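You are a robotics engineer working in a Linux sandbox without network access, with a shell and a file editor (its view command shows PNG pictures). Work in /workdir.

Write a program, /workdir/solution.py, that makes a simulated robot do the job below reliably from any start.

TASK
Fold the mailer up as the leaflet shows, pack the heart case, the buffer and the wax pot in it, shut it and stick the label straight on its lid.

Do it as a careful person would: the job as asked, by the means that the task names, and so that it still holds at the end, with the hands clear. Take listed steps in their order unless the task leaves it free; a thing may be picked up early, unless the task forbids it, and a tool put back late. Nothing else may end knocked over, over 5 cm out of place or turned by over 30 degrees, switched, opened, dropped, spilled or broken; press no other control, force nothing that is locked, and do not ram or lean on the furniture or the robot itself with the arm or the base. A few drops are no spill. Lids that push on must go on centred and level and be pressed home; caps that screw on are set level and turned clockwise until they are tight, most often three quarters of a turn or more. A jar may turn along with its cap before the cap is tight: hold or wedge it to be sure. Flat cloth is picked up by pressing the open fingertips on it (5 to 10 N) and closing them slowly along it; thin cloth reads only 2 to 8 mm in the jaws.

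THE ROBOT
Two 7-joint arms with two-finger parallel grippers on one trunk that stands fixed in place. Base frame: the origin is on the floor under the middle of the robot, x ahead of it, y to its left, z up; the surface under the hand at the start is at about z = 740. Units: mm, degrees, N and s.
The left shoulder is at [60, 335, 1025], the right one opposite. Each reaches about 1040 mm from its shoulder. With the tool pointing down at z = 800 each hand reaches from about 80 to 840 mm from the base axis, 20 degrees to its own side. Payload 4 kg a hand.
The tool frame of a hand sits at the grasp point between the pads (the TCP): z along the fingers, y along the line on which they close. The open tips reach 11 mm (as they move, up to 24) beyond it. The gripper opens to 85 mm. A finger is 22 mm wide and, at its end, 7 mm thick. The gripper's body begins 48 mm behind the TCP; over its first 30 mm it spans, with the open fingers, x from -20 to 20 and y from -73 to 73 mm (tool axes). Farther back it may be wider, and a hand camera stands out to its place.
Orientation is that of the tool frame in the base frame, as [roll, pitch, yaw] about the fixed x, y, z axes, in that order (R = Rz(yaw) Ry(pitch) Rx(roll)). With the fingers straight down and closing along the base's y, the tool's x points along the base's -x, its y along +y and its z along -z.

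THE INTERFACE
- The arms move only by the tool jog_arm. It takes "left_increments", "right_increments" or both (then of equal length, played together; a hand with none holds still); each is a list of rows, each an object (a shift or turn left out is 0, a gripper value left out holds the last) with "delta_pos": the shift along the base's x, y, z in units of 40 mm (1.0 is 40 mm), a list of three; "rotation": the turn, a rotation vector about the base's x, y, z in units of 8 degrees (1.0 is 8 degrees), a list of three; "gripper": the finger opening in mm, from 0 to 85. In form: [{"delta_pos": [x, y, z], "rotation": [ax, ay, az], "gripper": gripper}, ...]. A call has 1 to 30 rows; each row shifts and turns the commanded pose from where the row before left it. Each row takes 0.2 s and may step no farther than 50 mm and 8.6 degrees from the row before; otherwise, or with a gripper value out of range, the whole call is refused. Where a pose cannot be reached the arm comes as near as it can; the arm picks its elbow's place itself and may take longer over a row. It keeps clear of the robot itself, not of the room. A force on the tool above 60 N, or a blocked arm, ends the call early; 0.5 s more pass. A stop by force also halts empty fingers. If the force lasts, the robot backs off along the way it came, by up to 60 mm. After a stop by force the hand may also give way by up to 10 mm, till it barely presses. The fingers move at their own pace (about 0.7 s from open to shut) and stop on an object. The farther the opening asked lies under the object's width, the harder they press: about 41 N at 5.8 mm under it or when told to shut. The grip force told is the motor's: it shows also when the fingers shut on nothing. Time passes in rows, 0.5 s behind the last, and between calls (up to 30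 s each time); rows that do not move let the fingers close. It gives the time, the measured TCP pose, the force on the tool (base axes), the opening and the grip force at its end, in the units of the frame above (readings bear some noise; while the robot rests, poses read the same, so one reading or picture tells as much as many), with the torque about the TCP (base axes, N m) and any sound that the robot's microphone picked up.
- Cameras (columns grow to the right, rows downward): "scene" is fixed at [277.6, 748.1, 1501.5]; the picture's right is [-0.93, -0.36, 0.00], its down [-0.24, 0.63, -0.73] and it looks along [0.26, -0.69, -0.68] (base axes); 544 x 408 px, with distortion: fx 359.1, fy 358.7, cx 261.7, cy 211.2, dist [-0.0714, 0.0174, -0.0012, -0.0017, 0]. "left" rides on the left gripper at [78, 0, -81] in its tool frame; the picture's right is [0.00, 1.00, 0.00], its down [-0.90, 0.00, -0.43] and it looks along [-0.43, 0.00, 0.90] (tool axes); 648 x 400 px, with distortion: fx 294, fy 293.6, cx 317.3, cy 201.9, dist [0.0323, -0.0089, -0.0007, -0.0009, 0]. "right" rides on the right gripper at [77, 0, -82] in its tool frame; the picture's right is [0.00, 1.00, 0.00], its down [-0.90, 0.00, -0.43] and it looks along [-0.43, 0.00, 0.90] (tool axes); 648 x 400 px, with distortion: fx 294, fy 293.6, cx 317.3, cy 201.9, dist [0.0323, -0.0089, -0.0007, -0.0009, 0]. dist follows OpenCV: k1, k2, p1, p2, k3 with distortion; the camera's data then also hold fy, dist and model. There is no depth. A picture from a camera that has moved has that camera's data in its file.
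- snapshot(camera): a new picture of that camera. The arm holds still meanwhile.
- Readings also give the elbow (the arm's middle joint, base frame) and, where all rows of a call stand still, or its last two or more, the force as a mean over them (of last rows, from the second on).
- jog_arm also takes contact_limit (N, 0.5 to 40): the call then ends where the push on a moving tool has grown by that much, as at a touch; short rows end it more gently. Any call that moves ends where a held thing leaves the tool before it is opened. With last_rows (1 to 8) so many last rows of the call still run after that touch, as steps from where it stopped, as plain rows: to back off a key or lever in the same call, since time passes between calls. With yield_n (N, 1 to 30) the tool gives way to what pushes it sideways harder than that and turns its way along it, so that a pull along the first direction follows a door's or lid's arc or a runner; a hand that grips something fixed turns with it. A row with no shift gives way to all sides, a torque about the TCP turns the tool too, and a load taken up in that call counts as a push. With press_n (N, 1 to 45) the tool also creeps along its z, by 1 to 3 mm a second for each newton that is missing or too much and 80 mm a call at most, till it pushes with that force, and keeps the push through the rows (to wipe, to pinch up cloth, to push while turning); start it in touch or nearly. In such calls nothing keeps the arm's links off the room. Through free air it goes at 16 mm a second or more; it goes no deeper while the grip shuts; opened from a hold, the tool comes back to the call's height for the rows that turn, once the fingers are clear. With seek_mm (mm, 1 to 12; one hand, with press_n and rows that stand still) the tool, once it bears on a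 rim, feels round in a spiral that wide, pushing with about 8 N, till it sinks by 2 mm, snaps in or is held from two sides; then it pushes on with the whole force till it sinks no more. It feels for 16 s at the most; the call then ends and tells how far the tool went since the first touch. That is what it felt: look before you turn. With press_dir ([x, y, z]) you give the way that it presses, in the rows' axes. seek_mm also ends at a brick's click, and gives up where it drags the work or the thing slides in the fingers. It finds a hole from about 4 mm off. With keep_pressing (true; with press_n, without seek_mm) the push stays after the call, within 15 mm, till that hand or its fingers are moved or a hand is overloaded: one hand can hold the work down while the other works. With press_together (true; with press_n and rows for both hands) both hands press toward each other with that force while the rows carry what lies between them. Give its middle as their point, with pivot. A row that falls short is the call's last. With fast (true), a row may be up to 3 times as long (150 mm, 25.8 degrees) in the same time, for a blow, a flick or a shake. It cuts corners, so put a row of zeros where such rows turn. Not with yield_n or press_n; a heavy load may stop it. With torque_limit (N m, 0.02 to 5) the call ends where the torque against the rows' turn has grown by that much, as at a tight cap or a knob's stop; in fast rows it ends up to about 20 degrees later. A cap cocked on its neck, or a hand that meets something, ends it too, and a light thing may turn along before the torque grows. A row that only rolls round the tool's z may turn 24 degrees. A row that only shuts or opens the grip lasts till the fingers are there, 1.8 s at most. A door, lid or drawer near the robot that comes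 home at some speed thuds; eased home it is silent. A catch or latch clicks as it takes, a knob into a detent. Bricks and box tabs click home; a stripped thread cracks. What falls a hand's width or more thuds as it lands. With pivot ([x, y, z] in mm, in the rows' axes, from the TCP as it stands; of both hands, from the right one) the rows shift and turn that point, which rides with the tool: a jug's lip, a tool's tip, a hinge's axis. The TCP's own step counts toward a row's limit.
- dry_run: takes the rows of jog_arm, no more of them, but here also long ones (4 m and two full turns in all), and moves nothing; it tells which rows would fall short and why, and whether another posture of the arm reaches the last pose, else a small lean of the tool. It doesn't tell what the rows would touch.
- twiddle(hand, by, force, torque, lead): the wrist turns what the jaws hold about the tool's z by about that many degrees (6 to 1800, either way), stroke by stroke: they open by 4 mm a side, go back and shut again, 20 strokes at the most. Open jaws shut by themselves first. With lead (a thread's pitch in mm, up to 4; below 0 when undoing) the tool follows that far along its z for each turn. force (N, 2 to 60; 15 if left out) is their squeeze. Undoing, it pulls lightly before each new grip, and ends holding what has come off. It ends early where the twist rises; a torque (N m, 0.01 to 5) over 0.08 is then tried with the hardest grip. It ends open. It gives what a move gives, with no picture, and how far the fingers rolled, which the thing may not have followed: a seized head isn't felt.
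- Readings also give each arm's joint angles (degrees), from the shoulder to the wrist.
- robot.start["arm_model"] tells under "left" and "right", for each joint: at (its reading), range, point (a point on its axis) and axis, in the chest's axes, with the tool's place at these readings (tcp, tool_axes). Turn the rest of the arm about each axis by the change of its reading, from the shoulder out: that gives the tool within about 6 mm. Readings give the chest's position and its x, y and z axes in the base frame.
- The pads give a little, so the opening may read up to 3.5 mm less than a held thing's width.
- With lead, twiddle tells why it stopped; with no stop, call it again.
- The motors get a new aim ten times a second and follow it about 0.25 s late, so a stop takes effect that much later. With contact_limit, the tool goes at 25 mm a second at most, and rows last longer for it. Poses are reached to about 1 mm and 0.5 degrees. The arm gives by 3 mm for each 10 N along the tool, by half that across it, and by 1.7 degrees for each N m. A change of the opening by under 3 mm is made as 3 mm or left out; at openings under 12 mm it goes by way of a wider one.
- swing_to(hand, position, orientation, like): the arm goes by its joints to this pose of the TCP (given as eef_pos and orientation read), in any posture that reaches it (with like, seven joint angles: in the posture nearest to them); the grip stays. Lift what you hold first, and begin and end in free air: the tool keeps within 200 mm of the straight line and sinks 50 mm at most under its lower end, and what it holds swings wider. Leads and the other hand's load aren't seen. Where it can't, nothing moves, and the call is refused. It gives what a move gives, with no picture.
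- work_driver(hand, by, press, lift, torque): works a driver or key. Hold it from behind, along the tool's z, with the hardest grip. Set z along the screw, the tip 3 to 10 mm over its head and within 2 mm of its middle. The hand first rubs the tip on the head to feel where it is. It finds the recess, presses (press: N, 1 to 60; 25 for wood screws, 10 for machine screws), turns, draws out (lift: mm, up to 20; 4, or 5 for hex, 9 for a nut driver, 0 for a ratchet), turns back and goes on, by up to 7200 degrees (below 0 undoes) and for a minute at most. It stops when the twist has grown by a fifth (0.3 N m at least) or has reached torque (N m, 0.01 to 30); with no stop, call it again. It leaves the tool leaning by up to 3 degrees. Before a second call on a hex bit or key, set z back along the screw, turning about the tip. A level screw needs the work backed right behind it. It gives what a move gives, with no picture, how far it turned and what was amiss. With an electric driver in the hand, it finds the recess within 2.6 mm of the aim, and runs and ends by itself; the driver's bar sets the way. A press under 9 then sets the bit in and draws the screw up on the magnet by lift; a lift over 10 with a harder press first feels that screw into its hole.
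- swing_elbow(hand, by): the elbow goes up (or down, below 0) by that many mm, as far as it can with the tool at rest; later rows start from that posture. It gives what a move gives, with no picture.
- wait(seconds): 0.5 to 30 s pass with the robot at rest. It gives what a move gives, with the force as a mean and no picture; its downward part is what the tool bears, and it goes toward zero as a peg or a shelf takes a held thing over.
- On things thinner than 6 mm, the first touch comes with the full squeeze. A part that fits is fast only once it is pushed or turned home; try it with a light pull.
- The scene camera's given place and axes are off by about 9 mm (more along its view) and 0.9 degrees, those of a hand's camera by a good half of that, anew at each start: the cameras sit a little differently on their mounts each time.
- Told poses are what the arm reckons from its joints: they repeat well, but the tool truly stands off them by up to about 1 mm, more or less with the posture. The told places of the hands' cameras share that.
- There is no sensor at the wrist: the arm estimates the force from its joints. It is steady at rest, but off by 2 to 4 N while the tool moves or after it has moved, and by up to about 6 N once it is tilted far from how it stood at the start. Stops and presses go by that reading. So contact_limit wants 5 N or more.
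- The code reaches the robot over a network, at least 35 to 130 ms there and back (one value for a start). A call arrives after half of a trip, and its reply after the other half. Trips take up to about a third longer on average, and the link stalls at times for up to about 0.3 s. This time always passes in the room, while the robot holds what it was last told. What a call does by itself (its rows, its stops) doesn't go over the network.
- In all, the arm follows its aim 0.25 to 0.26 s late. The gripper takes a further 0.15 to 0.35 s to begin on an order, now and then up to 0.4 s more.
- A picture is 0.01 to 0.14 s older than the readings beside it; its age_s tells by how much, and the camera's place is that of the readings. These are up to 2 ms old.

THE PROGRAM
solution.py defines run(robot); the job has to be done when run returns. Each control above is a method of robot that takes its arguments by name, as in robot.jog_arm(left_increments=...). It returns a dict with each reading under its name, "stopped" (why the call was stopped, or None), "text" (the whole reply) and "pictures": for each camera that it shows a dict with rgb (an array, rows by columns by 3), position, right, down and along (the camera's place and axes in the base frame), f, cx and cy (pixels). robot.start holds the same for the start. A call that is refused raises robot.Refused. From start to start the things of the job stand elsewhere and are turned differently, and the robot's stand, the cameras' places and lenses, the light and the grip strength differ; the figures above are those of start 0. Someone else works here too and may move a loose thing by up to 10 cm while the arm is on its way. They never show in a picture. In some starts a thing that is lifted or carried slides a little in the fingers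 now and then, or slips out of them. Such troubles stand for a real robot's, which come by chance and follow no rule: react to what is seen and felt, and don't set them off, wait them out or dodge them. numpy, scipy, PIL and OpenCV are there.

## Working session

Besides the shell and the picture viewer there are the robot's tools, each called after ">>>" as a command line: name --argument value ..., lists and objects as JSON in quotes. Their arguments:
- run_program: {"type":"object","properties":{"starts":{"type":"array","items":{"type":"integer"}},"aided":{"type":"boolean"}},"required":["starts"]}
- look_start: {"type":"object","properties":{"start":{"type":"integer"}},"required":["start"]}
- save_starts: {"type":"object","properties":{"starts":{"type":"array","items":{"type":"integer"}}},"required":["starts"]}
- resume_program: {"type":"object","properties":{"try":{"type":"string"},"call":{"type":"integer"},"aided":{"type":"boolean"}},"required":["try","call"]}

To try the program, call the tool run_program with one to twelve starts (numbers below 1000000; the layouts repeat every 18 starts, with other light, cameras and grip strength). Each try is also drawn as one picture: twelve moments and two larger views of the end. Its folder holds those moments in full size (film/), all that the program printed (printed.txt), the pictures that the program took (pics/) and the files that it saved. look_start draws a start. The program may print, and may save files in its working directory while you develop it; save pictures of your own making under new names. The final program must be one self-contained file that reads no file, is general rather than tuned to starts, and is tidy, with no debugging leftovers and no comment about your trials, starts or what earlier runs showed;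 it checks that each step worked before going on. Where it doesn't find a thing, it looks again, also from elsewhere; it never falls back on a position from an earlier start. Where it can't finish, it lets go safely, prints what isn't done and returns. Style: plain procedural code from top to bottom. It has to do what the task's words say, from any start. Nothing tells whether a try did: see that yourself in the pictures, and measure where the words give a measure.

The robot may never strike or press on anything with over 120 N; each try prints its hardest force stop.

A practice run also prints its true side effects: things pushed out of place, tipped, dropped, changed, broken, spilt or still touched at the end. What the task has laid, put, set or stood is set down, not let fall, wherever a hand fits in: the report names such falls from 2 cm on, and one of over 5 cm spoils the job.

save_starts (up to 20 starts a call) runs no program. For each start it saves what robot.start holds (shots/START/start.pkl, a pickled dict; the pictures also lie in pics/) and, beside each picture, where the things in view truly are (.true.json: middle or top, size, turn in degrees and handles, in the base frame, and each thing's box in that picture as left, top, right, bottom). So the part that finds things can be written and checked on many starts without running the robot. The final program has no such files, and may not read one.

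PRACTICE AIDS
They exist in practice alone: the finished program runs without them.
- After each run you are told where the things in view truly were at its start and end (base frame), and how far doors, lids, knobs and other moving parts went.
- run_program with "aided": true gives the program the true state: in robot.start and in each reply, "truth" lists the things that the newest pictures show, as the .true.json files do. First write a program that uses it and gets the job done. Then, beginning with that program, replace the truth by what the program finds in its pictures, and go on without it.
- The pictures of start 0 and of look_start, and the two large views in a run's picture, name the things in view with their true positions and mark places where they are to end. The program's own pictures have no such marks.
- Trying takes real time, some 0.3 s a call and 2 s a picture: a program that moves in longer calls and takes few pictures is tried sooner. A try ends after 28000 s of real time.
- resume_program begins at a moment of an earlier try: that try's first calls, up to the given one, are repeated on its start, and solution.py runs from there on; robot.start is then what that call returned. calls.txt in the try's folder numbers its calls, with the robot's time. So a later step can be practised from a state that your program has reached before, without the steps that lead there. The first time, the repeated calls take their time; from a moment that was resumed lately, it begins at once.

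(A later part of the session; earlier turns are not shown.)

```bash
cd /workdir; wc -l src/*.py; cat src/10_motion.py src/15_shapes.py
```

```text
  200 src/10_motion.py
   39 src/15_shapes.py
  122 src/20_vision.py
  102 src/22_find.py
   92 src/25_survey.py
  218 src/30_fold.py
  163 src/35_plan.py
  168 src/40_pack.py
  119 src/50_shut.py
   88 src/60_label.py
   29 src/90_run.py
 1340 total
"""Fold the mailer as its leaflet shows, pack three things in it, shut it and label it.

A frame is (x, y, angle) on the table.  In the mailer's frame the origin lies under the middle
of its floor, u points to the lid, v to the left and w up.  A pose is (TCP, rotation, opening),
given in the current frame.  Units are mm and degrees.
"""
import re
from types import SimpleNamespace

import cv2
import numpy as np
from scipy.optimize import least_squares
from scipy.spatial import KDTree
from scipy.spatial.transform import Rotation

TABLE = 740.0
BASE = (0.0, 0.0, 0.0)
HANDS = ("left", "right")
HAND = {1: "left", -1: "right"}
SHOULDER = {"left": (60, 335, 1025), "right": (60, -335, 1025)}
DOWN = Rotation.from_matrix(np.diag([-1.0, 1.0, -1.0]))

S = SimpleNamespace()  # robot, reading, aim of each hand, frame, camera mounts


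class Trouble(Exception):
    """A step has not worked."""


# ---------------------------------------------------------------- poses

def cos(angle):
    return np.cos(np.radians(angle))


def sin(angle):
    return np.sin(np.radians(angle))


def rx(angle):
    return Rotation.from_euler("x", angle, degrees=True)


def ry(angle):
    return Rotation.from_euler("y", angle, degrees=True)


def rz(angle):
    return Rotation.from_euler("z", angle, degrees=True)


def lean(tilt, azimuth=0, roll=0, side=1):
    """A hand leaning out to its own side; the azimuth swings it towards the lid."""
    return rz(-azimuth * side) * rx(-tilt * side) * rz(roll * side)


def at(u, v, w, turn=None, g=0, y=0):
    """The pose that puts the fingertips (or a point y across them) at (u, v, w)."""
    rotation = DOWN if turn is None else turn * DOWN
    reach = np.sqrt(57 ** 2 - (g / 2 - 6) ** 2) - 32.7
    return np.array([u, v, w]) - rotation.apply([0, y, reach]), rotation, g


def jaws(pose, g):
    return pose[0], pose[1], g


def shifted(pose, shift):
    return pose[0] + shift, pose[1], pose[2]


def backed(pose, distance):
    return shifted(pose, pose[1].apply([0, 0, -distance]))


def turned(pose, pivot, turn):
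    return pivot + turn.apply(pose[0] - pivot), turn * pose[1], pose[2]


def to_base(pose, frame):
    return shifted(turned(pose, np.zeros(3), rz(frame[2])), (frame[0], frame[1], TABLE))


def to_frame(pose, frame):
    return turned(shifted(pose, (-frame[0], -frame[1], -TABLE)), np.zeros(3), rz(-frame[2]))


def placed(points, frame):
    """Points of a frame in base coordinates."""
    return rz(frame[2]).apply(points) + (frame[0], frame[1], TABLE)


def local(points, frame):
    """Base points in the coordinates of a frame."""
    return rz(-frame[2]).apply(np.subtract(points, (frame[0], frame[1], TABLE)))


# ---------------------------------------------------------------- motion

def aim(hand):
    """The commanded pose of a hand in the current frame."""
    return to_frame(S.aim[hand], S.frame)


def opening(hand):
    return S.reading[hand + "_opening"]


def measured(hand, g):
    rotation = Rotation.from_euler("xyz", S.reading[hand + "_orientation"], degrees=True)
    return np.array(S.reading[hand + "_eef_pos"], float), rotation, g


def held_up(hand):
    """How far a hand stands above its aim."""
    return S.reading[hand + "_eef_pos"][2] - S.aim[hand][0][2]


def difference(start, end):
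    return end[0] - start[0], (end[1] * start[1].inv()).as_rotvec(degrees=True)


def subdivide(goals, step, turn):
    """Cut the way from the present aim through the goals into rows for both hands."""
    rows = [S.aim]
    for goal in goals:
        start = rows[-1]
        legs = {hand: difference(start[hand], goal[hand]) for hand in HANDS}
        longest = max(max(np.linalg.norm(d) / step, np.linalg.norm(a) / turn) for d, a in legs.values())
        count = max(1, int(np.ceil(longest - 1e-6)))
        for part in np.arange(1, count + 1) / count:
            rows.append({hand: (start[hand][0] + part * d,
                                Rotation.from_rotvec(part * a, degrees=True) * start[hand][1],
                                goal[hand][2]) for hand, (d, a) in legs.items()})
    return rows[1:]


def increments(hand, rows):
    poses = [S.aim[hand]] + [row[hand] for row in rows]
    steps = [(*difference(a, b), b[2]) for a, b in zip(poses, poses[1:])]
    return [{"delta_pos": (d / 40).tolist(), "rotation": (a / 8).tolist(), "gripper": float(g)}
            for d, a, g in steps]


def move(left=None, right=None, step=45, turn=8.4, hold=0, loaded=False):
    """Lead one or both hands through poses, then stand still for some rows.

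    The robot stops when card slides out of the fingers.  Folding does that on purpose, so the
    way is taken up again, unless the hand is loaded with something that it has to keep.
    """
    paths = {hand: path if isinstance(path, list) else [path]
             for hand, path in zip(HANDS, (left, right)) if path is not None}
    goals = [{**S.aim, **{hand: to_base(path[min(k, len(path) - 1)], S.frame) for hand, path in paths.items()}}
             for k in range(max(map(len, paths.values())))]
    goals += goals[-1:] * hold
    hands, stops = list(paths), 0
    while goals:
        rows = subdivide(goals, step, turn)
        batch, goals = rows[:30], rows[30:]
        S.reading = S.robot.jog_arm(**{hand + "_increments": increments(hand, batch) for hand in hands})
        S.aim = batch[-1]
        S.clicks += S.reading["text"].count("click")
        stopped = S.reading["stopped"]
        if stopped:
            row = min(int(re.search(r"row (\d+)|$", stopped)[1] or 1), len(batch))
            S.aim = {hand: measured(hand, batch[row - 1][hand][2]) for hand in HANDS}
            hands, stops, goals = HANDS, stops + 1, rows[row - 1:]
            if loaded or stops > 3 or "left the tool" not in stopped:
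                raise Trouble(stopped)
    for hand in paths:
        d, a = difference(measured(hand, 0), S.aim[hand])
        if np.linalg.norm(d) > 28 or np.linalg.norm(a) > 7:
            raise Trouble(f"the {hand} hand did not get to its place")


def grip(hand, g):
    move(**{hand: jaws(aim(hand), g)})


def pause(seconds):
    S.reading = S.robot.wait(seconds=seconds)


def swing(hand, pose, like):
    """Go to a pose by the joints, in the posture nearest to the given one."""
    position, rotation, _ = to_base(pose, S.frame)
    S.reading = S.robot.swing_to(hand=hand, position=position.tolist(), like=like,
                                 orientation=rotation.as_euler("xyz", degrees=True).tolist())
    S.aim = {**S.aim, hand: (position, rotation, S.aim[hand][2])}
    if S.reading["stopped"]:
        S.aim = {name: measured(name, S.aim[name][2]) for name in HANDS}
        raise Trouble(S.reading["stopped"])


def begin(robot):
    S.robot, S.reading, S.frame, S.clicks = robot, robot.start, BASE, 0
    S.aim = {hand: measured(hand, min(85, round(opening(hand)))) for hand in HANDS}
    S.mount = {hand: np.zeros(6) for hand in HANDS}


# ---------------------------------------------------------------- the mailer's shape

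CARD = 2.7


def slab(corners, low=0.0, high=CARD):
    return np.array([(u, v, w) for u, v in corners for w in (low, high)], float)


def block(u0, u1, half_width, low=0.0, high=CARD):
    return slab([(u, v) for u in (u0, u1) for v in (-half_width, half_width)], low, high)


def both(solid):
    return [solid, solid * (1, -1, 1)]


EAR = slab([(61, 95), (61, 149.1), (115.8, 149.1), (129.5, 124.5), (131.5, 95)])
WING = slab([(136, 87), (142, 108), (157.2, 129.5), (184.7, 152.3), (218.3, 152.3), (241.6, 87)])
TUCK = np.vstack(both(slab([(248, 81.6), (300, 81.6), (310.4, 76.1), (316.7, 64.7)])))
OUTER = slab([(-59.9, 94), (59.9, 94), (59.9, 174), (-59.9, 174)])
INNER = slab([(-55.9, 174), (55.9, 174), (52.8, 252.7), (-52.8, 252.7)])
FLOOR = [block(-60, 60, 98), *both(OUTER), *both(INNER)]
FRONT = [block(-133.3, -59, 95), *both(EAR * (-1, 1, 1))]
BACK = [block(59, 133.3, 95), *both(EAR), block(133, 249, 87.2), *both(WING), TUCK]
BLANK = FLOOR + FRONT + BACK
FRONT_UP = block(-75, -45, 152, 12, 80)
BACK_UP = block(45, 75, 155, 12, 262)
TOP = 77.7
BOX = block(-59, 59, 98.2, 0, TOP)
CUT_EDGE = block(-62, -55, 92, 72, 79)
LID_UP = block(45, 75, 155, 70, 262)
WINGS_IN = block(-12, 75, 95, 70, 262)
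SOLID = {"heart case": block(-45, 45, 28, 15, 16),
         "wax pot": slab([(25 * cos(a), 25 * sin(a)) for a in range(0, 360, 10)], 4, 17),
         "buffer": block(-33, 33, 17.5, 8, 16),
         "label": block(-45.5, 45.5, 50, 75, 75)}
```

```bash
cd /workdir; cat src/20_vision.py src/22_find.py
```

```text
# ---------------------------------------------------------------- pictures

def look(hand):
    """A picture from a hand camera, with a map of how teal each pixel is."""
    picture = dict(S.robot.snapshot(camera=hand)["pictures"][hand], hand=hand)
    return prepared(picture)


def prepared(picture):
    rgb = cv2.GaussianBlur(np.asarray(picture["rgb"], np.float32), (0, 0), 0.7)
    return dict(picture, rgb=rgb, teal=(rgb[..., 1] + rgb[..., 2]) / 2 - rgb[..., 0])


def project(picture, points, mount=None):
    """Pixels of base points; the mount corrects the camera's told place and axes."""
    mount = S.mount[picture["hand"]] if mount is None else mount
    axes = np.array([picture["right"], picture["down"], picture["along"]])
    seen = (points - np.asarray(picture["position"])) @ axes.T - mount[:3]
    seen = seen @ Rotation.from_rotvec(mount[3:], degrees=True).as_matrix()
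    x, y = np.moveaxis(seen[..., :2] / np.maximum(seen[..., 2:], 10), -1, 0)
    k1, k2, p1, p2, k3 = picture["dist"]
    r2 = np.minimum(x * x + y * y, 2.5)
    scale = 1 + k1 * r2 + k2 * r2 ** 2 + k3 * r2 ** 3
    x, y = (x * scale + 2 * p1 * x * y + p2 * (r2 + 2 * x * x),
            y * scale + 2 * p2 * x * y + p1 * (r2 + 2 * y * y))
    return np.stack([picture["f"] * x + picture["cx"], picture["fy"] * y + picture["cy"]], -1)


def sample(image, pixels):
    pixels = np.clip(pixels, -9, 9999).astype(np.float32)
    return cv2.remap(image, pixels[..., 0], pixels[..., 1], cv2.INTER_LINEAR)


def top_view(picture, frame, height, half, pitch):
    """A level square round the frame's origin as seen from above; rows run along u."""
    ticks = np.arange(-half, half + pitch / 2, pitch)
    u, v = np.meshgrid(ticks, ticks, indexing="ij")
    points = placed(np.c_[u.ravel(), v.ravel(), np.full(u.size, height)], frame)
    return sample(picture["rgb"], project(picture, points).reshape(*u.shape, 2))


def is_card(rgb):
    red, green, blue = np.moveaxis(rgb, -1, 0)
    return (np.minimum(green, blue) > 1.4 * red + 10) & (blue > 0.8 * green)


def outline(picture, solids, others, frame):
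    """Points of convex solids that lie on the common outline, and their outward normals."""
    cover = np.zeros(picture["teal"].shape, np.uint8)
    points, normals = [], []
    for index, solid in enumerate(solids + others):
        pixels = np.clip(project(picture, placed(solid, frame)), -3000, 3000)
        hull = cv2.convexHull(pixels.astype(np.float32), returnPoints=False).ravel()
        cv2.fillConvexPoly(cover, np.int32(pixels[hull] * 16), 1, shift=4)
        for a, b in zip(hull, np.roll(hull, -1)) if index < len(solids) else ():
            along = pixels[b] - pixels[a]
            length = np.linalg.norm(along)
            for part in np.arange(4, length - 3, 4) / max(length, 1):
                points.append(solid[a] + part * (solid[b] - solid[a]))
                normals.append(np.array([along[1], -along[0]]) / length)
    points, normals = np.reshape(points, (-1, 3)), np.reshape(normals, (-1, 2))
    pixels = project(picture, placed(points, frame))
    keep = np.all((pixels > 4) & (pixels < np.array(cover.shape[::-1]) - 5), axis=1)
    keep &= ~sample(cover, pixels[:, None] + normals[:, None] * [[2.5], [4], [6]]).any(axis=1)
    return points[keep], normals[keep]


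def card_edges(picture, solids, others, frame, reach):
    """Where the picture shows the card's edge near the outline: points, normals, pixels."""
    points, normals = outline(picture, solids, others, frame)
    if not len(points):
        return points, normals, normals, 0
    pixels = project(picture, placed(points, frame))
    offsets = np.arange(-reach - 4, reach + 4.1, 0.5)
    lines = pixels[:, None] + normals[:, None] * offsets[:, None]
    teal, rgb = sample(picture["teal"], lines), sample(picture["rgb"], lines)
    drop = teal[:, 5:-11] - teal[:, 11:-5]
    outside = rgb[:, 14:-2]
    drop[~is_card(rgb[:, 2:-14]) | is_card(outside) | (outside[..., 0] < 40)] = 0
    best = np.argmax(drop * np.exp(-0.5 * (offsets[8:-8] / reach) ** 2), axis=1)
    slope = np.maximum(-np.diff(teal), 0)[np.arange(len(best))[:, None], best[:, None] + np.arange(4, 12)] ** 2
    shift = offsets[best + 8] + slope @ np.arange(-1.75, 2, 0.5) / (slope.sum(axis=1) + 1e-6)
    found = drop.max(axis=1) > 12
    in_sight = np.sum(found | (rgb[:, len(offsets) // 2].max(axis=1) > 45))
    return points[found], normals[found], (pixels + normals * shift[:, None])[found], in_sight


def fit_card(pictures, frame, solids, others=(), calibrate=False):
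    """Fit the mailer's frame (and the camera mounts) to the edges in the pictures.

    Returns the frame, the mounts, the least share of a picture's outline that agrees, and a score
    that also grows with the length of that outline.
    """
    share = score = 0.0
    start = np.r_[frame, S.mount["left"], S.mount["right"]]
    x = start[:15 if calibrate else 3]
    stiffness = np.r_[0.01, 0.01, 0.03, np.tile([0.1, 0.1, 0.1, 1, 1, 1], 2)][:len(x)]

    def unpack(x):
        x = np.r_[x, start[len(x):]]
        return tuple(x[:3]), {"left": x[3:9], "right": x[9:]}

    def misses(x):
        frame, mounts = unpack(x)
        return [np.sum((project(picture, placed(points, frame), mounts[picture["hand"]]) - pixels) * normals, axis=1)
                for picture, (points, normals, pixels, _) in zip(pictures, edges)]

    before = S.mount
    for reach in (14, 8, 4, 3):
        frame, S.mount = unpack(x)
        edges = [card_edges(picture, solids, list(others), frame, reach) for picture in pictures]
        if min(len(edge[0]) for edge in edges) < 15:
            break
        x = least_squares(lambda x: np.r_[np.concatenate(misses(x)), (x - start[:len(x)]) * stiffness],
                          x, loss="cauchy", f_scale=reach / 6).x
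        agreeing = np.array([np.sum(abs(miss) < 1.5) for miss in misses(x)])
        share = min(agreeing / [edge[3] for edge in edges])
        score = share * agreeing.sum()
    S.mount = before
    return (*unpack(x), share, score)


def search_blank(pictures):
    """The rough frame of the flat blank: its shape is matched to the card in a top view."""
    centre, pitch = (560, 0, 0), 5
    views = np.array([top_view(picture, centre, CARD, 660, pitch) for picture in pictures])
    votes = np.where(is_card(views), 1, np.where(views.max(axis=3) > 60, -1, 0)).sum(axis=0)
    matches = []
    for angle in range(-60, 61, 2):
        shape = np.zeros((141, 141), np.uint8)
        for solid in BLANK:
            cv2.fillConvexPoly(shape, cv2.convexHull(np.int32(rz(angle).apply(solid)[:, 1::-1] / pitch + 70.5)), 1)
        template = 2.0 * shape - cv2.dilate(shape, np.ones((9, 9), np.uint8))
        score = cv2.matchTemplate(np.float32(np.sign(votes)), np.float32(template), cv2.TM_CCORR)
        row, column = np.unravel_index(score.argmax(), score.shape)
        matches.append((score.max() / shape.sum(), (row + 70) * pitch - 660, (column + 70) * pitch - 660, angle))
    share, x, y, angle = max(matches)
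    return (centre[0] + x, centre[1] + y, angle) if share > 0.55 else None


def plain_pixels(rgb):
    """The colours of the greyish pixels, most of which show the table."""
    greyish = (np.ptp(rgb, axis=2) < 0.25 * rgb.max(axis=2)) & (rgb.max(axis=2) > 70)
    return rgb[greyish] if greyish.any() else np.ones((1, 3), np.float32)


def colour_masks(picture, name):
    """Masks that may hold the named thing."""
    plain = plain_pixels(picture["rgb"])
    tint = np.median(plain / plain.mean(axis=1, keepdims=True), axis=0)
    red, green, blue = np.moveaxis(picture["rgb"] / tint, 2, 0)
    if name == "wax pot":
        return [(blue < part * green) & (green > 0.68 * red) & (green < red) & (red > 50) for part in (0.65, 0.45)]
    if name == "buffer":
        return [(blue < part * red) & (blue < 0.9 * green) & (green < 0.8 * red) & (red > 35) for part in (0.5, 0.7)]
    white = np.minimum(np.minimum(red, green), 1.15 * blue)
    return [white > level for level in 255 * 0.93 ** np.arange(1, 16)]


def red_print(picture, hull):
    """The pixels of red print within a hull."""
    rows, columns = np.nonzero(cv2.fillConvexPoly(np.zeros(picture["teal"].shape, np.uint8), hull, 1))
    redness = -picture["teal"][rows, columns]
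    red = redness > max(np.percentile(redness, 95), np.median(redness) + 10)
    return np.c_[columns[red], rows[red]]


def on_level(picture, pixels, height):
    """Where the rays through these pixels meet a level above the table."""
    matrix = np.array([[picture["f"], 0, picture["cx"]], [0, picture["fy"], picture["cy"]], [0, 0, 1]])
    rays = cv2.undistortPoints(np.float32(pixels)[:, None], matrix, np.array(picture["dist"]))[:, 0]
    rays = np.c_[rays, np.ones(len(rays))] @ np.array([picture["right"], picture["down"], picture["along"]])
    x, y, z = picture["position"]
    return (x, y) + rays[:, :2] * (z - TABLE - height) / np.maximum(-rays[:, 2:], 0.1)


def fit_solid(picture, hull, solid, guess):
    """The frame in which a solid looks like this hull, and the misfit in pixels."""
    ways = np.c_[cos(np.arange(0, 360, 10)), sin(np.arange(0, 360, 10))]
    extent = (hull @ ways.T).max(axis=0) + 0.4
    fit = least_squares(lambda frame: (project(picture, placed(solid, frame)) @ ways.T).max(axis=0) - extent,
                        guess, loss="soft_l1")
    return tuple(fit.x), np.sqrt(np.mean(fit.fun ** 2))


def find(picture, name):
    """The frame of a thing that the picture shows whole, or None.  Red print is at its +u end."""
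    solid = SOLID[name]
    size, top = np.sort(np.ptp(solid[:, :2], axis=0)), solid[:, 2].max()
    fits = [(0.035, None)]
    for mask in colour_masks(picture, name):
        for contour in cv2.findContours(np.uint8(mask), cv2.RETR_LIST, cv2.CHAIN_APPROX_SIMPLE)[0]:
            hull = cv2.convexHull(contour)[:, 0]
            area = cv2.contourArea(hull)
            if area < 150 or cv2.contourArea(contour, oriented=True) > -0.7 * area:
                continue
            centre, sides, angle = cv2.minAreaRect(np.float32(on_level(picture, hull, top)))
            if np.abs(np.sort(sides) - size - 3).max() > 15:
                continue
            if name in ("heart case", "label"):
                marks = red_print(picture, hull)
                if len(marks) < 0.02 * area:
                    continue
                dx, dy = np.median(on_level(picture, marks, top), axis=0) - centre
                angle += 90 * np.round((np.degrees(np.arctan2(dy, dx)) - angle) / 90)
            elif sides[1] > sides[0]:
                angle += 90
            (x, y, angle), misfit = fit_solid(picture, hull, solid, (*centre, angle))
            fits.append((misfit / np.sqrt(area), (x, y, (angle + 180) % 360 - 180)))
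    return min(fits, key=lambda fit: fit[0])[1]


def clutter(pictures):
    """Base points at the left where no picture shows the bare table or the card."""
    centre, half, pitch = (600, 350, 0), 400, 4
    views = np.array([top_view(picture, centre, 0, half, pitch) for picture in pictures])
    bare, square = is_card(views).any(axis=0), np.ones((3, 3), np.uint8)
    for view in views:
        shade = view / np.median(plain_pixels(view), axis=0)
        smooth = cv2.morphologyEx(shade[..., 1], cv2.MORPH_GRADIENT, square) < 0.15
        bare |= smooth & (np.ptp(shade, axis=2) < 0.12) & (abs(shade[..., 1] - 1) < 0.35)
    return np.argwhere(cv2.morphologyEx(np.uint8(~bare), cv2.MORPH_OPEN, square)) * pitch - half + centre[:2]
```

```bash
cd /workdir; cat src/25_survey.py src/30_fold.py
```

```text
# ---------------------------------------------------------------- looking round

REST = [0, 15, -20, 90, 5, 75, 150]
LOOKOUTS = [(400, 250), (520, 330), (330, 380), (660, 260), (440, 140), (600, 460), (340, 150)]


def go_to_lookout(side, index=0):
    """Raise a hand high over its own side of the table."""
    x, y = LOOKOUTS[index]
    pose = to_frame(to_base(at(x, side * y, 340, rz(25 * side), 85), BASE), S.frame)
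    swing(HAND[side], pose, REST)
    if opening(HAND[side]) < 80:
        grip(HAND[side], 85)


def seek(side, name):
    """Look for a thing from one place after another."""
    for index in range(len(LOOKOUTS)):
        go_to_lookout(side, index)
        frame = find(look(HAND[side]), name)
        if frame:
            return frame
    raise Trouble(f"the {name} is nowhere to be seen")


def best_fit(picture, solids, others, offsets):
    """The best of the fits that begin at these offsets from the mailer's frame, and its share."""
    fits = [fit_card([picture], guess, solids, others) for guess in S.frame + offsets.reshape(3, -1).T]
    return max(fits, key=lambda fit: fit[2])[::2]


def refit(hand, solids, others=(), tolerance=0):
    """Correct the mailer's frame, if it is off by more than the tolerance in a new picture.

    Returns False if the mailer is not near where it was thought to be.
    """
    picture = look(hand)
    frame, share = best_fit(picture, solids, others, np.zeros(3))
    if share < 0.85:
        other = best_fit(picture, solids, others, np.mgrid[-28:29:14, -28:29:14, 0:1])
        frame, share = other if other[1] > max(0.7, share + 0.12) else (frame, share)
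    if share > 0.45 and np.linalg.norm(np.subtract(frame, S.frame) * (1, 1, 2)) > tolerance:
        S.frame = frame
    return share > 0.45


def seek_mailer(side, solids, others):
    """Look for the mailer from high up, all round the place where it stood."""
    for index in range(len(LOOKOUTS)):
        go_to_lookout(side, index)
        frame, share = best_fit(look(HAND[side]), solids, others, np.mgrid[-105:106:35, -105:106:35, -20:21:20])
        if share > 0.65:
            S.frame = frame
            return
    raise Trouble("the mailer is nowhere to be seen")


def survey_blank():
    """Find the flat blank, and calibrate both hand cameras on its outline."""
    views = [(at(60, 130, 280, lean(25, 0, 90), 85), at(60, -130, 280, lean(25, 0, 90, -1), 85)),
             (at(40, 110, 230, ry(-20) * lean(25, 0, 180), 85), at(-120, -130, 230, g=85))]
    for index in range(3):
        go_to_lookout(1, index)
        go_to_lookout(-1, index)
        pictures = [look(hand) for hand in HANDS]
        blank = search_blank(pictures)
        if not blank:
            continue
        S.frame = (*blank[:2], 0)
        for left, right in views:
            move(left, right)
            pictures += [look(hand) for hand in HANDS]
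        frame, mounts, share = fit_card(pictures, blank, BLANK, calibrate=True)
        if share > 0.6:
            S.frame, S.mount = frame, mounts
            return pictures
    raise Trouble("the flat mailer is nowhere to be seen")


def survey():
    """Find the blank, the things, the label and whatever else stands near."""
    pictures = survey_blank()
    S.where = {}
    for name in SOLID:
        side = -1 if name == "label" else 1
        sights = (find(picture, name) for picture in pictures[side < 0::2] + pictures[side > 0::2])
        S.where[name] = next(filter(None, sights), None) or seek(side, name)
    points = clutter(pictures[::2])
    apart = [np.linalg.norm(points - S.where[name][:2], axis=1) > RADIUS[name] + 25 for name in THINGS]
    S.clutter = KDTree(points[np.all(apart, axis=0) & (gap_to(points, FLAT, S.frame) > 15)])


# ---------------------------------------------------------------- folding the walls

HOLD = rx(10) * rz(-90)
PIN = lean(45, 0, 180)
OVER_FRONT = at(-62, -60, 210, HOLD, 85)


def rolled(pose, angle, edge=149):
    """A pose tipped with the mailer about one of its side edges."""
    return turned(pose, np.array([0, -edge * np.sign(angle), 0]), rx(angle))


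def front_grip(roll=0):
    return rolled(at(-59, -30, 42, HOLD), roll)


def back_grip(angle, roll=0, g=0, out=0):
    pose = at(114 + out * sin(15), 80 + out * cos(15), CARD / 2, lean(90, 15, 180), g=0)
    return jaws(rolled(turned(pose, np.array([59, 0, CARD / 2]), ry(-angle)), roll), g)


def holds_card(hand):
    return 1.5 < opening(hand) < 6


def crease_front_wall():
    """The left hand pins the floor; the right one lifts the wall's edge and folds it far over."""
    g, y = 50, 28.5
    move(left=at(35, 43, -12, PIN), right=at(-152, 0, 0, rz(-5), g), step=9)
    move(right=at(-135, y, 0, rz(-5), g, y), step=4)
    under = rz(5) * rx(10)
    move(right=[at(-140, -y, 0, rz(-5) * rx(10), g, -y), at(-134, -y, 0.3, under, g, -y)], turn=3)
    arc = [at(u, 0, w, g=g) for u, w in [(-100, 48), (-70, 58), (-48, 56), (-30, 47), (-17, 33), (-14, 27)]]
    move(right=[at(-131, -y, 14, under, g, -y), at(-120, -y, 30, under, g, -y)] + arc, step=14)
    pause(20)
    move(right=[at(-48, 0, 56, g=54), at(-90, 0, 65, g=54)], step=20)


def raise_front_wall():
    """Fold up the front wall and take hold of it; False if the blank has to be sought anew."""
    move(at(40, 150, 210, lean(20, 0, 150)), at(-150, -10, 150, g=85))
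    swing("left", at(45, 120, 200, lean(30, 0, 180)), [0, 45, -15, 90, 10, 50, -30])
    if not refit("right", BLANK):
        return False
    move([at(45, 45, 110, PIN), at(45, 42, 16, PIN)], [at(-155, 0, 100, g=50), at(-155, 0, 12, g=50)])
    in_place = refit("left", BLANK, tolerance=99)
    if in_place:
        crease_front_wall()
    move([at(45, 50, 45, PIN), at(45, 130, 120, PIN)], [at(-90, -10, 110, g=54), OVER_FRONT])
    return in_place and take_front_wall()


def take_front_wall():
    if not refit("right", FLOOR + BACK, [FRONT_UP]):
        return False
    move(right=[at(-62, -40, 100, HOLD, 72), at(-62, -30, 44, HOLD, 72)], step=35)
    move(right=front_grip(), hold=3)
    if holds_card("right"):
        return True
    move(right=[at(-62, -30, 44, HOLD, 72), OVER_FRONT], hold=2)
    return False


def take_back_wall(place):
    """The right hand slides the blank to its place and tips it, so that the left one can grip the back wall."""
    for _ in range(5):
        move(right=shifted(front_grip(), (0, 0, 2)))
        S.frame = place
        move(right=[shifted(front_grip(), (0, 0, 2)), front_grip()], step=20, turn=5)
        move(left=back_grip(0, 17, 36, 86), right=front_grip(17), turn=6)
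        move(left=back_grip(0, 17, 36), step=30)
        grip("left", 0)
        if holds_card("left") and holds_card("right"):
            return
        grip("left", 36)
        move(left=back_grip(0, 17, 36, 86))
        move(right=front_grip(5))
        grip("right", 44)
        move(right=[backed(aim("right"), 65), OVER_FRONT])
        if not take_front_wall():
            seek_mailer(-1, FLOOR + BACK, [FRONT_UP])
            move(right=OVER_FRONT)
            if not take_front_wall():
                break
    raise Trouble("the back wall does not come into the fingers")


def raise_back_wall():
    """Both hands lower the blank again while the left one folds up the back wall, which it keeps."""
    way = [(15, 17), (30, 16), (45, 13), (60, 9), (75, 4), (90, 0)]
    move(left=[back_grip(*stage) for stage in way], right=[front_grip(roll) for _, roll in way], turn=6)
    move(left=shifted(aim("left"), (0, 0, -4)))
    grip("right", 44)
    move(right=[backed(aim("right"), 65), at(-30, -130, 190, lean(15, 0, 20, -1), 85)])
    refit("right", FLOOR, [FRONT_UP, BACK_UP], tolerance=6)


def ear_pose(side, end, angle, out=0):
    """The fingertips behind an ear (end -1 is the front) that is folded by this angle."""
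    gap = 11 * abs(cos(angle)) + 4.5 * sin(angle) + CARD / 2 + out
    return at(end * (59 - 38 * sin(angle) + gap * cos(angle)), side * (95 + 38 * cos(angle) + gap * sin(angle)),
              16, lean(50, 0, 0, side))


def fold_ears(side):
    hand, slant = HAND[side], lean(50, 0, 0, side)
    for end in (-1, 1):
        behind = ear_pose(side, end, 0, 22 if end > 0 else 34)
        move(**{hand: [shifted(behind, (0, side * 47, 34)), behind]})
        fold = [ear_pose(side, end, a) for a in (10, 30, 50, 70, 90, 110, 130, 145, 160)]
        move(**{hand: fold}, step=14, hold=12)
        ease = [ear_pose(side, end, a, 3) for a in (130, 100, 70)]
        move(**{hand: ease + [at(end * 20, side * 182, 50, slant)]}, step=30)


def wall_turn(side, tilt, pitch=18):
    """The hands' attitude at a side wall; the left one looks away from the right one's camera."""
    return ry(-pitch) * lean(tilt, 0, 180) if side > 0 else lean(tilt, 0, 0, -1)


def wall_pose(side, rise, roll, tilt, g):
    """The outer finger on the inner wall, with the outer wall risen and both top creases rolled."""
    top = np.array([98 + 75 * cos(rise) + 7 * cos(rise + roll), CARD / 2 + 75 * sin(rise) + 7 * sin(rise + roll)])
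    angle = rise + 2 * roll
    v, w = top + (42 * cos(angle) + 5 * sin(angle), 42 * sin(angle) - 5 * cos(angle))
    return at(-12, side * v, w, wall_turn(side, tilt, 18 * rise / 90), g, g / 2 + 3.5)


def astride_pose(side, tilt, g, w=72, squeeze=0):
    """The fingers astride the wall's top, the outer one flat against its outside."""
    position, rotation, _ = at(-23.7 if side > 0 else -12, side * 99.35, w, wall_turn(side, tilt), g, -g / 2)
    return position + rotation.apply([0, 0, 38]), rotation, max(6, g - squeeze)


def double_side_wall(side):
    """While the other hand tips the mailer, get under the outer wall; raise it and roll the inner one in."""
    hand, other = HAND[side], HAND[-side]
    hold = aim(other)
    tipped = rolled(hold, 13, 99.5) if side > 0 else rolled(hold, -10)
    low = wall_turn(side, 53, 0)
    outside = [at(-12, side * 280, 55, low), at(-12, side * 275, 32 if side > 0 else 16, low)]
    move(**{hand: outside, other: [hold, tipped]})
    move(**{hand: at(-12, side * 228, 30 if side > 0 else 16, low)}, step=30)
    move(**{hand: wall_pose(side, 20, 0, 53, 0), other: hold}, turn=4)
    way = [(32, 1, 53, 0), (45, 2, 52, 0), (60, 4, 50, 0), (75, 6, 45, 0), (90, 8, 40, 0)]
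    move(**{hand: [wall_pose(side, *stage) for stage in way]}, step=20)
    way = [(14, 36, 12), (20, 32, 24), (26, 29, 36), (32, 26, 48), (38, 23, 58), (45, 20, 62)]
    move(**{hand: [wall_pose(side, 90, *stage) for stage in way]}, step=20)
    move(**{hand: [wall_pose(side, 90, *stage) for stage in [(51, 15, 59), (56, 9, 55), (62, 3, 48)]]}, step=20)
    move(**{hand: [astride_pose(side, -4, 45, 76), astride_pose(side, -10, 41, 74), astride_pose(side, -15, 37)]})
    for tilt, g in [(-12, 31), (-9, 25), (-6, 19), (-3, 14), (0, 9.7)]:
        move(**{hand: astride_pose(side, tilt, g, squeeze=4)})
    return opening(hand) > 8


def latch_side_wall(side):
    """Press the doubled wall down with the palm, pinching and easing it in turn.

    After both tabs have clicked it is eased once more, which seats them fully.
    """
    def pose(w, g):
        return jaws(at(-12, side * 94.5, w, wall_turn(side, 0), 6), g)

    for depth, g in [(-5, 6), (3, 12), (5, 6), (6, 11), (8, 6), (8.5, 12)]:
        latched = S.clicks > 1
        move(**{HAND[side]: pose((0.5 if side > 0 else -9.5) - depth, g)}, step=5, hold=2 * (depth > 0))
        if latched and g > 6:
            break
    grip(HAND[side], 20 if S.clicks > 1 else 40)
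    move(**{HAND[side]: pose(40, aim(HAND[side])[2])}, step=20)
    return S.clicks > 1


def fold_side_wall(side):
    hand, other = HAND[side], HAND[-side]
    for _ in range(3):
        S.clicks = 0
        if double_side_wall(side) and latch_side_wall(side):
            return
        grip(hand, 60)
        move(**{hand: [backed(aim(hand), 110), at(-12, side * 280, 150, wall_turn(side, 53, 0))]})
        grip(other, 18)
        grip(other, 0)
    raise Trouble(f"the tabs of the {hand} wall have not clicked home")


def level_wall_tops():
    """Both hands let go of the side walls and press their tops level."""
    def pose(side, w, g=0):
        return at(-12, side * 94, w + 3 * (side > 0), wall_turn(side, 0), g)

    move(jaws(aim("left"), 20), jaws(aim("right"), 20), hold=1)
    move(pose(1, 88, 20), pose(-1, 88, 20))
    move(pose(1, 86), pose(-1, 86), hold=2)
    move(*([pose(side, w) for w in (70, 70, 70, 90)] for side in (1, -1)), step=8)


def change_sides():
    """The right hand holds the finished wall, and the left one lets go of the back wall."""
    grip("right", 0)
    move(left=shifted(aim("left"), (0, 0, 4)))
    grip("left", 36)
    move(left=[backed(aim("left"), 95), at(30, 210, 100, lean(65, 0, 180)), at(-20, 210, 90, lean(50, 0, 270)),
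               at(-60, 195, 65, lean(50))])


def fold_walls(place):
    take_back_wall(place)
    raise_back_wall()
    fold_ears(-1)
    fold_side_wall(-1)
    change_sides()
    fold_ears(1)
    move(left=[at(0, 230, 90, lean(53, 0, 270)), at(-12, 280, 60, lean(53, 0, 180))])
    fold_side_wall(1)
    level_wall_tops()
```

```bash
cd /workdir; cat src/35_plan.py src/40_pack.py
```

```text
# ---------------------------------------------------------------- making room

# Rectangles (u0, u1, v0, v1) in the mailer's frame.
FLAT = [(-60, 60, -253, 253), (-134, 134, -150, 150), (134, 249, -153, 153), (249, 317, -82, 82)]
SLIDING = FLAT[:1] + [(-62, 134, -150, 150)] + FLAT[2:]
RIGHT_HAND_LOW = [(-190, 125, -300, 0), (0, 150, -250, 0), (-110, 50, -440, 0)]
LEFT_HAND_LOW = [(35, 90, 0, 250)]
TOO_NEAR_TO_GRIP = [(-170, 185, -277, 277)]
FEEDER = np.array([(u, v, 0) for u in np.linspace(-46, 94, 8) for v in np.linspace(-58, 58, 7)])
THINGS = ("heart case", "buffer", "wax pot")
RADIUS = {"heart case": 50, "wax pot": 25, "buffer": 40}


def gap_to(points, zones, frame):
    """How far base points (x, y) lie outside the rectangles of a frame."""
    dx, dy = np.moveaxis(np.subtract(points, frame[:2]), -1, 0)
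    u, v = dx * cos(frame[2]) + dy * sin(frame[2]), dy * cos(frame[2]) - dx * sin(frame[2])
    return np.min([np.max([u0 - u, u - u1, v0 - v, v - v1], axis=0) for u0, u1, v0, v1 in zones], axis=0)


def gap_to_slide(points, place):
    """How far base points stay from the blank while it is slid to a place."""
    return np.min([gap_to(points, SLIDING, frame) for frame in np.linspace(S.frame, place, 5)[1:]], axis=0)


def reach_margin(hand, poses, frame):
    """By how much the wrist stays within the arm's reach at these poses."""
    wrists = placed([backed(pose, 310)[0] for pose in poses], frame)
    distance = np.linalg.norm(wrists - SHOULDER[hand], axis=1)
    return min(distance.min() - 243, 735 - distance.max())


def to_things(points, name, where):
    """How far base points lie from the middles of the other things on the table."""
    others = [where[other][:2] for other in THINGS if other != name and other in where]
    return KDTree(others + [SHOULDER["right"][:2]]).query(points)[0]


def room(name, points, where, place=None):
    """The margin by which a thing at these points can be gripped and is clear of the folding."""
    distance = np.linalg.norm(np.subtract(points, SHOULDER["left"][:2]), axis=-1)
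    margins = [690 - distance, distance - 290, gap_to(points, TOO_NEAR_TO_GRIP, place or S.frame),
               to_things(points, name, where) - 92, S.clutter.query(points)[0] - 48]
    if place:
        margins += [gap_to_slide(points, place) - RADIUS[name] - 5,
                    gap_to(points, LEFT_HAND_LOW, place) - RADIUS[name]]
    return np.min(margins, axis=0)


def choose_place():
    """Where to fold the mailer: within both arms' reach, and clear of the label feeder.

    The blank goes no nearer to the leaflet behind it, and only a little towards the table's edge.
    """
    left, right = ([ear_pose(side, -1, 0, 22), wing_pose(side, 178), wall_pose(side, 0, 0, 53, 0)] for side in (1, -1))
    left += [back_grip(0, 17, 36, 86), vee_pose(0, 55, 44, 30)]
    feeder = placed(FEEDER, S.where["label"])[:, :2]
    x0, y0, _ = S.frame
    farthest = placed(TUCK, S.frame)[:, 0].max()

    def cost(place):
        reach = min(reach_margin("left", left, place), reach_margin("right", right, place))
        clear = min(gap_to(feeder, RIGHT_HAND_LOW, place).min(), gap_to_slide(feeder, place).min())
        beyond = placed(TUCK, place)[:, 0].max() - farthest
        lacks = np.maximum(0, [22 - reach, 10 - clear, beyond - 5])
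        wishes = np.maximum(0, [45 - reach, 30 - clear, abs(place[2] - 3) * 2])
        in_the_way = sum(room(name, S.where[name][:2], S.where, place) < 0 for name in THINGS)
        return 20 * lacks.sum() + wishes.sum() + 25 * in_the_way + 0.3 * np.hypot(place[0] - x0, place[1] - y0)

    return min(((x0 + dx, y, angle) for dx in range(-45, 16, 15) for y in range(-100, 161, 13)
                for angle in (-4, 0, 4, 8, 12)), key=cost)


def free_spots(name, where, place=None):
    """Spots with room for a thing and a straight way to them: the nearest, and some farther ahead.

    Each comes with a cost, which grows with the way and with what the spot lacks.
    """
    start = np.array(where[name][:2])
    spots = start + np.mgrid[-216:217:12, -96:277:12].reshape(2, -1).T
    ways = np.linspace(start, spots, 7)
    to_card = gap_to(ways, FLAT if place else [(-60, 60, -100, 100)], S.frame)
    to_clutter = S.clutter.query(ways, distance_upper_bound=60)[0]
    lacks = [12 - room(name, spots, where, place), min(S.near_edge, start[0]) - spots[:, 0]]
    for wanted, gaps in [(85, to_things(ways, name, where)), (RADIUS[name], to_card), (RADIUS[name], to_clutter)]:
        lacks.append(min(wanted, gaps[0, 0]) - gaps.min(axis=0))
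    lack = 10 * np.maximum(0, lacks).sum(axis=0)
    choice = [np.argmin(lack + np.linalg.norm(spots - start - (ahead, 0), axis=1)) for ahead in (0, 70, 140)]
    return [(spots[k], 40 + lack[k] + np.linalg.norm(spots[k] - start)) for k in choice]


def plan_room(names, where, place):
    """The cheapest way to give these things room by drawing them aside: its cost and its moves."""
    margins = np.array([room(name, where[name][:2], where, place) for name in names])
    plans = [(np.sum((200 - 20 * margins)[margins < 0]), [])]
    for name in names if plans[0][0] else ():
        for spot, cost in free_spots(name, where, place):
            rest, moves = plan_room([other for other in names if other != name], {**where, name: spot}, place)
            plans.append((cost + rest, [(name, spot)] + moves))
    return min(plans, key=lambda plan: plan[0])


def polar(point, side=1):
    """The distance and the bearing of a base point from a shoulder."""
    dx, dy = np.subtract(point[:2], SHOULDER[HAND[side]][:2])
    return np.hypot(dx, dy), np.degrees(np.arctan2(dy, dx))


def over(point, w, turn, g=0):
    """A pose over a base point, with a turn about the base's axes."""
    return to_frame(to_base(at(*point[:2], w, turn, g), BASE), S.frame)


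def reaching(point, w, g=0, side=1, roll=90):
    """A hand over a base point; it leans towards its shoulder if the point lies far away."""
    distance, bearing = polar(point, side)
    return over(point, w, rz(bearing) * ry(-np.interp(distance, [350, 800], [0, 35])) * rz(roll * side), g)


def look_closely(name, side=1, roll=90):
    """Bring a hand over a thing and find it anew, until it lies where it was expected."""
    for _ in range(4):
        expected = S.where[name]
        move(**{HAND[side]: backed(reaching(expected, SOLID[name][:, 2].max(), 85, side, roll), 130)})
        S.where[name] = find(look(HAND[side]), name) or seek(side, name)
        if np.linalg.norm(np.subtract(S.where[name], expected)[:2]) < 25:
            return
    raise Trouble(f"the {name} does not lie still")


def draw_aside(name, spot):
    """Press the shut fingers on a thing and draw it over the table to a spot."""
    height, start = SOLID[name][:, 2].max(), S.where[name]
    move(left=[reaching(start, height + 25), reaching(start, height + 8)], hold=1)
    move(left=[reaching(start, height - 5), reaching(spot, height - 5), reaching(spot, height + 8)], step=12)
    S.where[name] = (*spot, start[2])
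    look_closely(name)


def clear_table(place):
    """Draw aside the things that are in the way or too hard to grip."""
    for _ in range(7):
        _, moves = plan_room(THINGS, S.where, place)
        if not moves:
            return
        name, spot = moves[0]
        expected = S.where[name]
        look_closely(name)
        if np.linalg.norm(np.subtract(S.where[name], expected)[:2]) < 15:
            draw_aside(name, spot)


def fold_mailer():
    for _ in range(4):
        survey()
        S.near_edge = S.frame[0] - 90
        place = choose_place()
        clear_table(place)
        if raise_front_wall():
            return fold_walls(place)
    raise Trouble("the front wall does not stand up")


# ---------------------------------------------------------------- packing

# width in the fingers, angle of the hand to the thing, tilt of the hand as it grips
GRIP = {"heart case": (56, 0, 6), "buffer": (70, 90, 0), "wax pot": (50, None, 19)}
# the hand's lean to the right, which keeps it off the side walls, and the way of its fingertips into the box
STOW = {"heart case": (-20, [(-5, -35, 108), (4, -47, 75), (4, -47, 18.5)]),
        "buffer": (15, [(-26, 25, 105), (-26, 29, 70), (-26, 29, 16)]),
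        "wax pot": (10, [(0, 25, 115), (20, 28, 90), (27, 28, 14.5)])}
LANE = 265  # things are carried along this v, round the upright lid
WING_LANE = 70  # the wings come down beyond this v
PARKED = at(-20, -250, 200, lean(30, 0, 20, -1), 14)


def grip_angle(name):
    """The angle, in the mailer's frame, at which the left hand grips a thing."""
    distance, bearing = polar(S.where[name])
    least = bearing + 15
    if name == "wax pot":
        return least + np.interp(distance, [380, 480], [80, 10]) - S.frame[2]
    return least + (S.where[name][2] + GRIP[name][1] - least) % 180 - S.frame[2]


def holds(name):
    return abs(opening("left") - GRIP[name][0]) < 3


def grip_pose(name, w, g):
    """The left hand over a thing, in the attitude to grip it."""
    width, _, tilt = GRIP[name]
    u, v, _ = local((*S.where[name][:2], TABLE), S.frame)
    return jaws(at(u, v, w + 11 * sin(tilt), rz(grip_angle(name)) * ry(-tilt), width), g)


def pick_up(name):
    """Grip a thing on the table; False if it has gone from under the hand."""
    width = GRIP[name][0]
    wide = min(85, width + 22)
    look_closely(name)
    if room(name, S.where[name][:2], S.where) < -12:
        draw_aside(name, free_spots(name, S.where)[0][0])
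    move(left=grip_pose(name, 70, wide))
    expected, S.where[name] = grip_pose(name, 70, wide), find(look("left"), name) or S.where[name]
    shift, turn = difference(expected, grip_pose(name, 70, wide))
    if np.linalg.norm(shift) > 15 or np.linalg.norm(turn) > 15:
        return False
    move(left=[grip_pose(name, 30, wide), grip_pose(name, 5, wide)], step=25)
    if held_up("left") < 3.5:
        grip("left", width - 6)
        if holds(name):
            return True
        grip("left", wide)
    move(left=grip_pose(name, 70, wide))
    return False


def carry(name, path, step=45):
    move(left=[jaws(pose, GRIP[name][0] - 6) for pose in path], step=step, loaded=True)
    if not holds(name):
        raise Trouble(f"the {name} has slipped out")


def stow(name):
    """Carry the gripped thing low round the upright lid and set it down in the box.

    If the way is blocked, the thing is put back where it lay.  False if it was not set down in the box.
    """
    width, _, tilt = GRIP[name]
    slant, way = STOW[name]
    level = ry(-tilt)
    gripped = aim("left")
    lifted = shifted(gripped, (0, 0, 28))
    aside = shifted(lifted, (0, max(0, LANE - lifted[0][1]), 0))
    halfway = at(aside[0][0] / 2, (aside[0][1] + LANE) / 2, 38, rz(grip_angle(name) / 2) * level, width)
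    low = [lifted, aside, halfway, at(-15, LANE, 42, level, width)]
    high = [at(-15, 200, 118, level, width), at(-15, 0, 118, level, width)]
    down = [at(*point, rx(slant) * level, width) for point in way]
    done = [gripped]
    try:
        for path in (low, high):
            carry(name, path)
            done += path
        if not refit("left", [BOX], [LID_UP], tolerance=2.5):
            seek_mailer(-1, [BOX], [LID_UP])
            raise Trouble("the box has been moved")
        carry(name, down[:-1])
        done += down[:-1]
        carry(name, down[-1:], 15)
    except Trouble:
        if holds(name):
            carry(name, [shifted(aim("left"), (0, 0, 15))] + done[::-1])
            grip("left", width + 14)
        else:
            S.where[name] = (*S.aim["left"][0][:2], 0)
        move(left=shifted(aim("left"), (0, 0, 145 - aim("left")[0][2])))
        return False
    grip("left", width + 5)
    move(left=[jaws(pose, width + 5) for pose in down[1::-1] + high[1:]], step=30)
    return True


def packed():
    """The things that show in the box, each with the points (u, v) of its top."""
    move(left=at(8, 0, 135, ry(-7), 85))
    refit("left", [BOX], [LID_UP], tolerance=1.5)
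    picture = look("left")
    grid = np.mgrid[-52:56, -86:87, 19:20].reshape(3, -1).T
    pixels = project(picture, placed(grid, S.frame)).reshape(108, 173, 2)
    tops = {}
    for name in THINGS:
        patches = cv2.connectedComponents(sample(np.uint8(colour_masks(picture, name)[-1]), pixels))[1].ravel()
        sizes = np.bincount(patches, minlength=2)[1:]
        if sizes.max() > 700:
            tops[name] = grid[patches == sizes.argmax() + 1, :2]
    return tops


def steady_pose(w):
    """One finger on top of the right wall."""
    return at(-15, -97, w, lean(35, 0, 0, -1), 14, 7)


def steady_box(others):
    move(right=steady_pose(115))
    refit("right", [BOX], others, tolerance=3)
    move(right=steady_pose(82))
    move(right=steady_pose(63), step=6)


def draw_off_wall(top):
    """While the box is held, press on a thing and draw it off the side wall where a wing has to pass."""
    u, v = np.mean([top.min(axis=0), top.max(axis=0)], axis=0)
    end = v - np.sign(v) * (abs(top[:, 1]).max() - WING_LANE + 5)
    turn = rx(27 * np.sign(v)) * ry(-np.interp(u, [-10, 30], [0, 20]))
    move(left=[at(u - 10, v / 2, 110, turn), at(u, v, 60, turn), at(u, v, 29, turn)])
    steady_box([LID_UP])
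    move(left=[at(u, v, 16, turn), at(u, end, 16, turn), at(u, end, 29, turn)], step=6)
    move([at(u, end, 60, turn), at(u - 10, end / 2, 110, turn)], [steady_pose(115), PARKED])


def over_box():
    u, v, _ = aim("left")[0]
    return u < 45 and v < 170


def pack():
    high = at(-30, 200, 320, rz(140), 85)
    move([backed(aim("left"), 30), high], [backed(aim("right"), 30), PARKED])
    swing("left", at(-30, LANE, 320, rz(90), 85), [0, 15, -20, 90, 5, 75, 80])
    for name in THINGS:
        for _ in range(6):
            if over_box() or aim("left")[0][2] > 300:
                move(left=at(-15, LANE, 140, rz(80), 85))
            if pick_up(name) and (stow(name) or over_box() and name in packed()):
                break
        else:
            raise Trouble(f"the {name} could not be packed")
        del S.where[name]
    for _ in range(4):
        tops = packed()
        if len(tops) < len(THINGS):
            raise Trouble(f"the box does not show the {' or the '.join(set(THINGS) - set(tops))}")
        top = max(tops.values(), key=lambda points: abs(points[:, 1]).max())
        if abs(top[:, 1]).max() <= WING_LANE:
            return
        draw_off_wall(top)
    raise Trouble("the things leave no room for the wings")
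```

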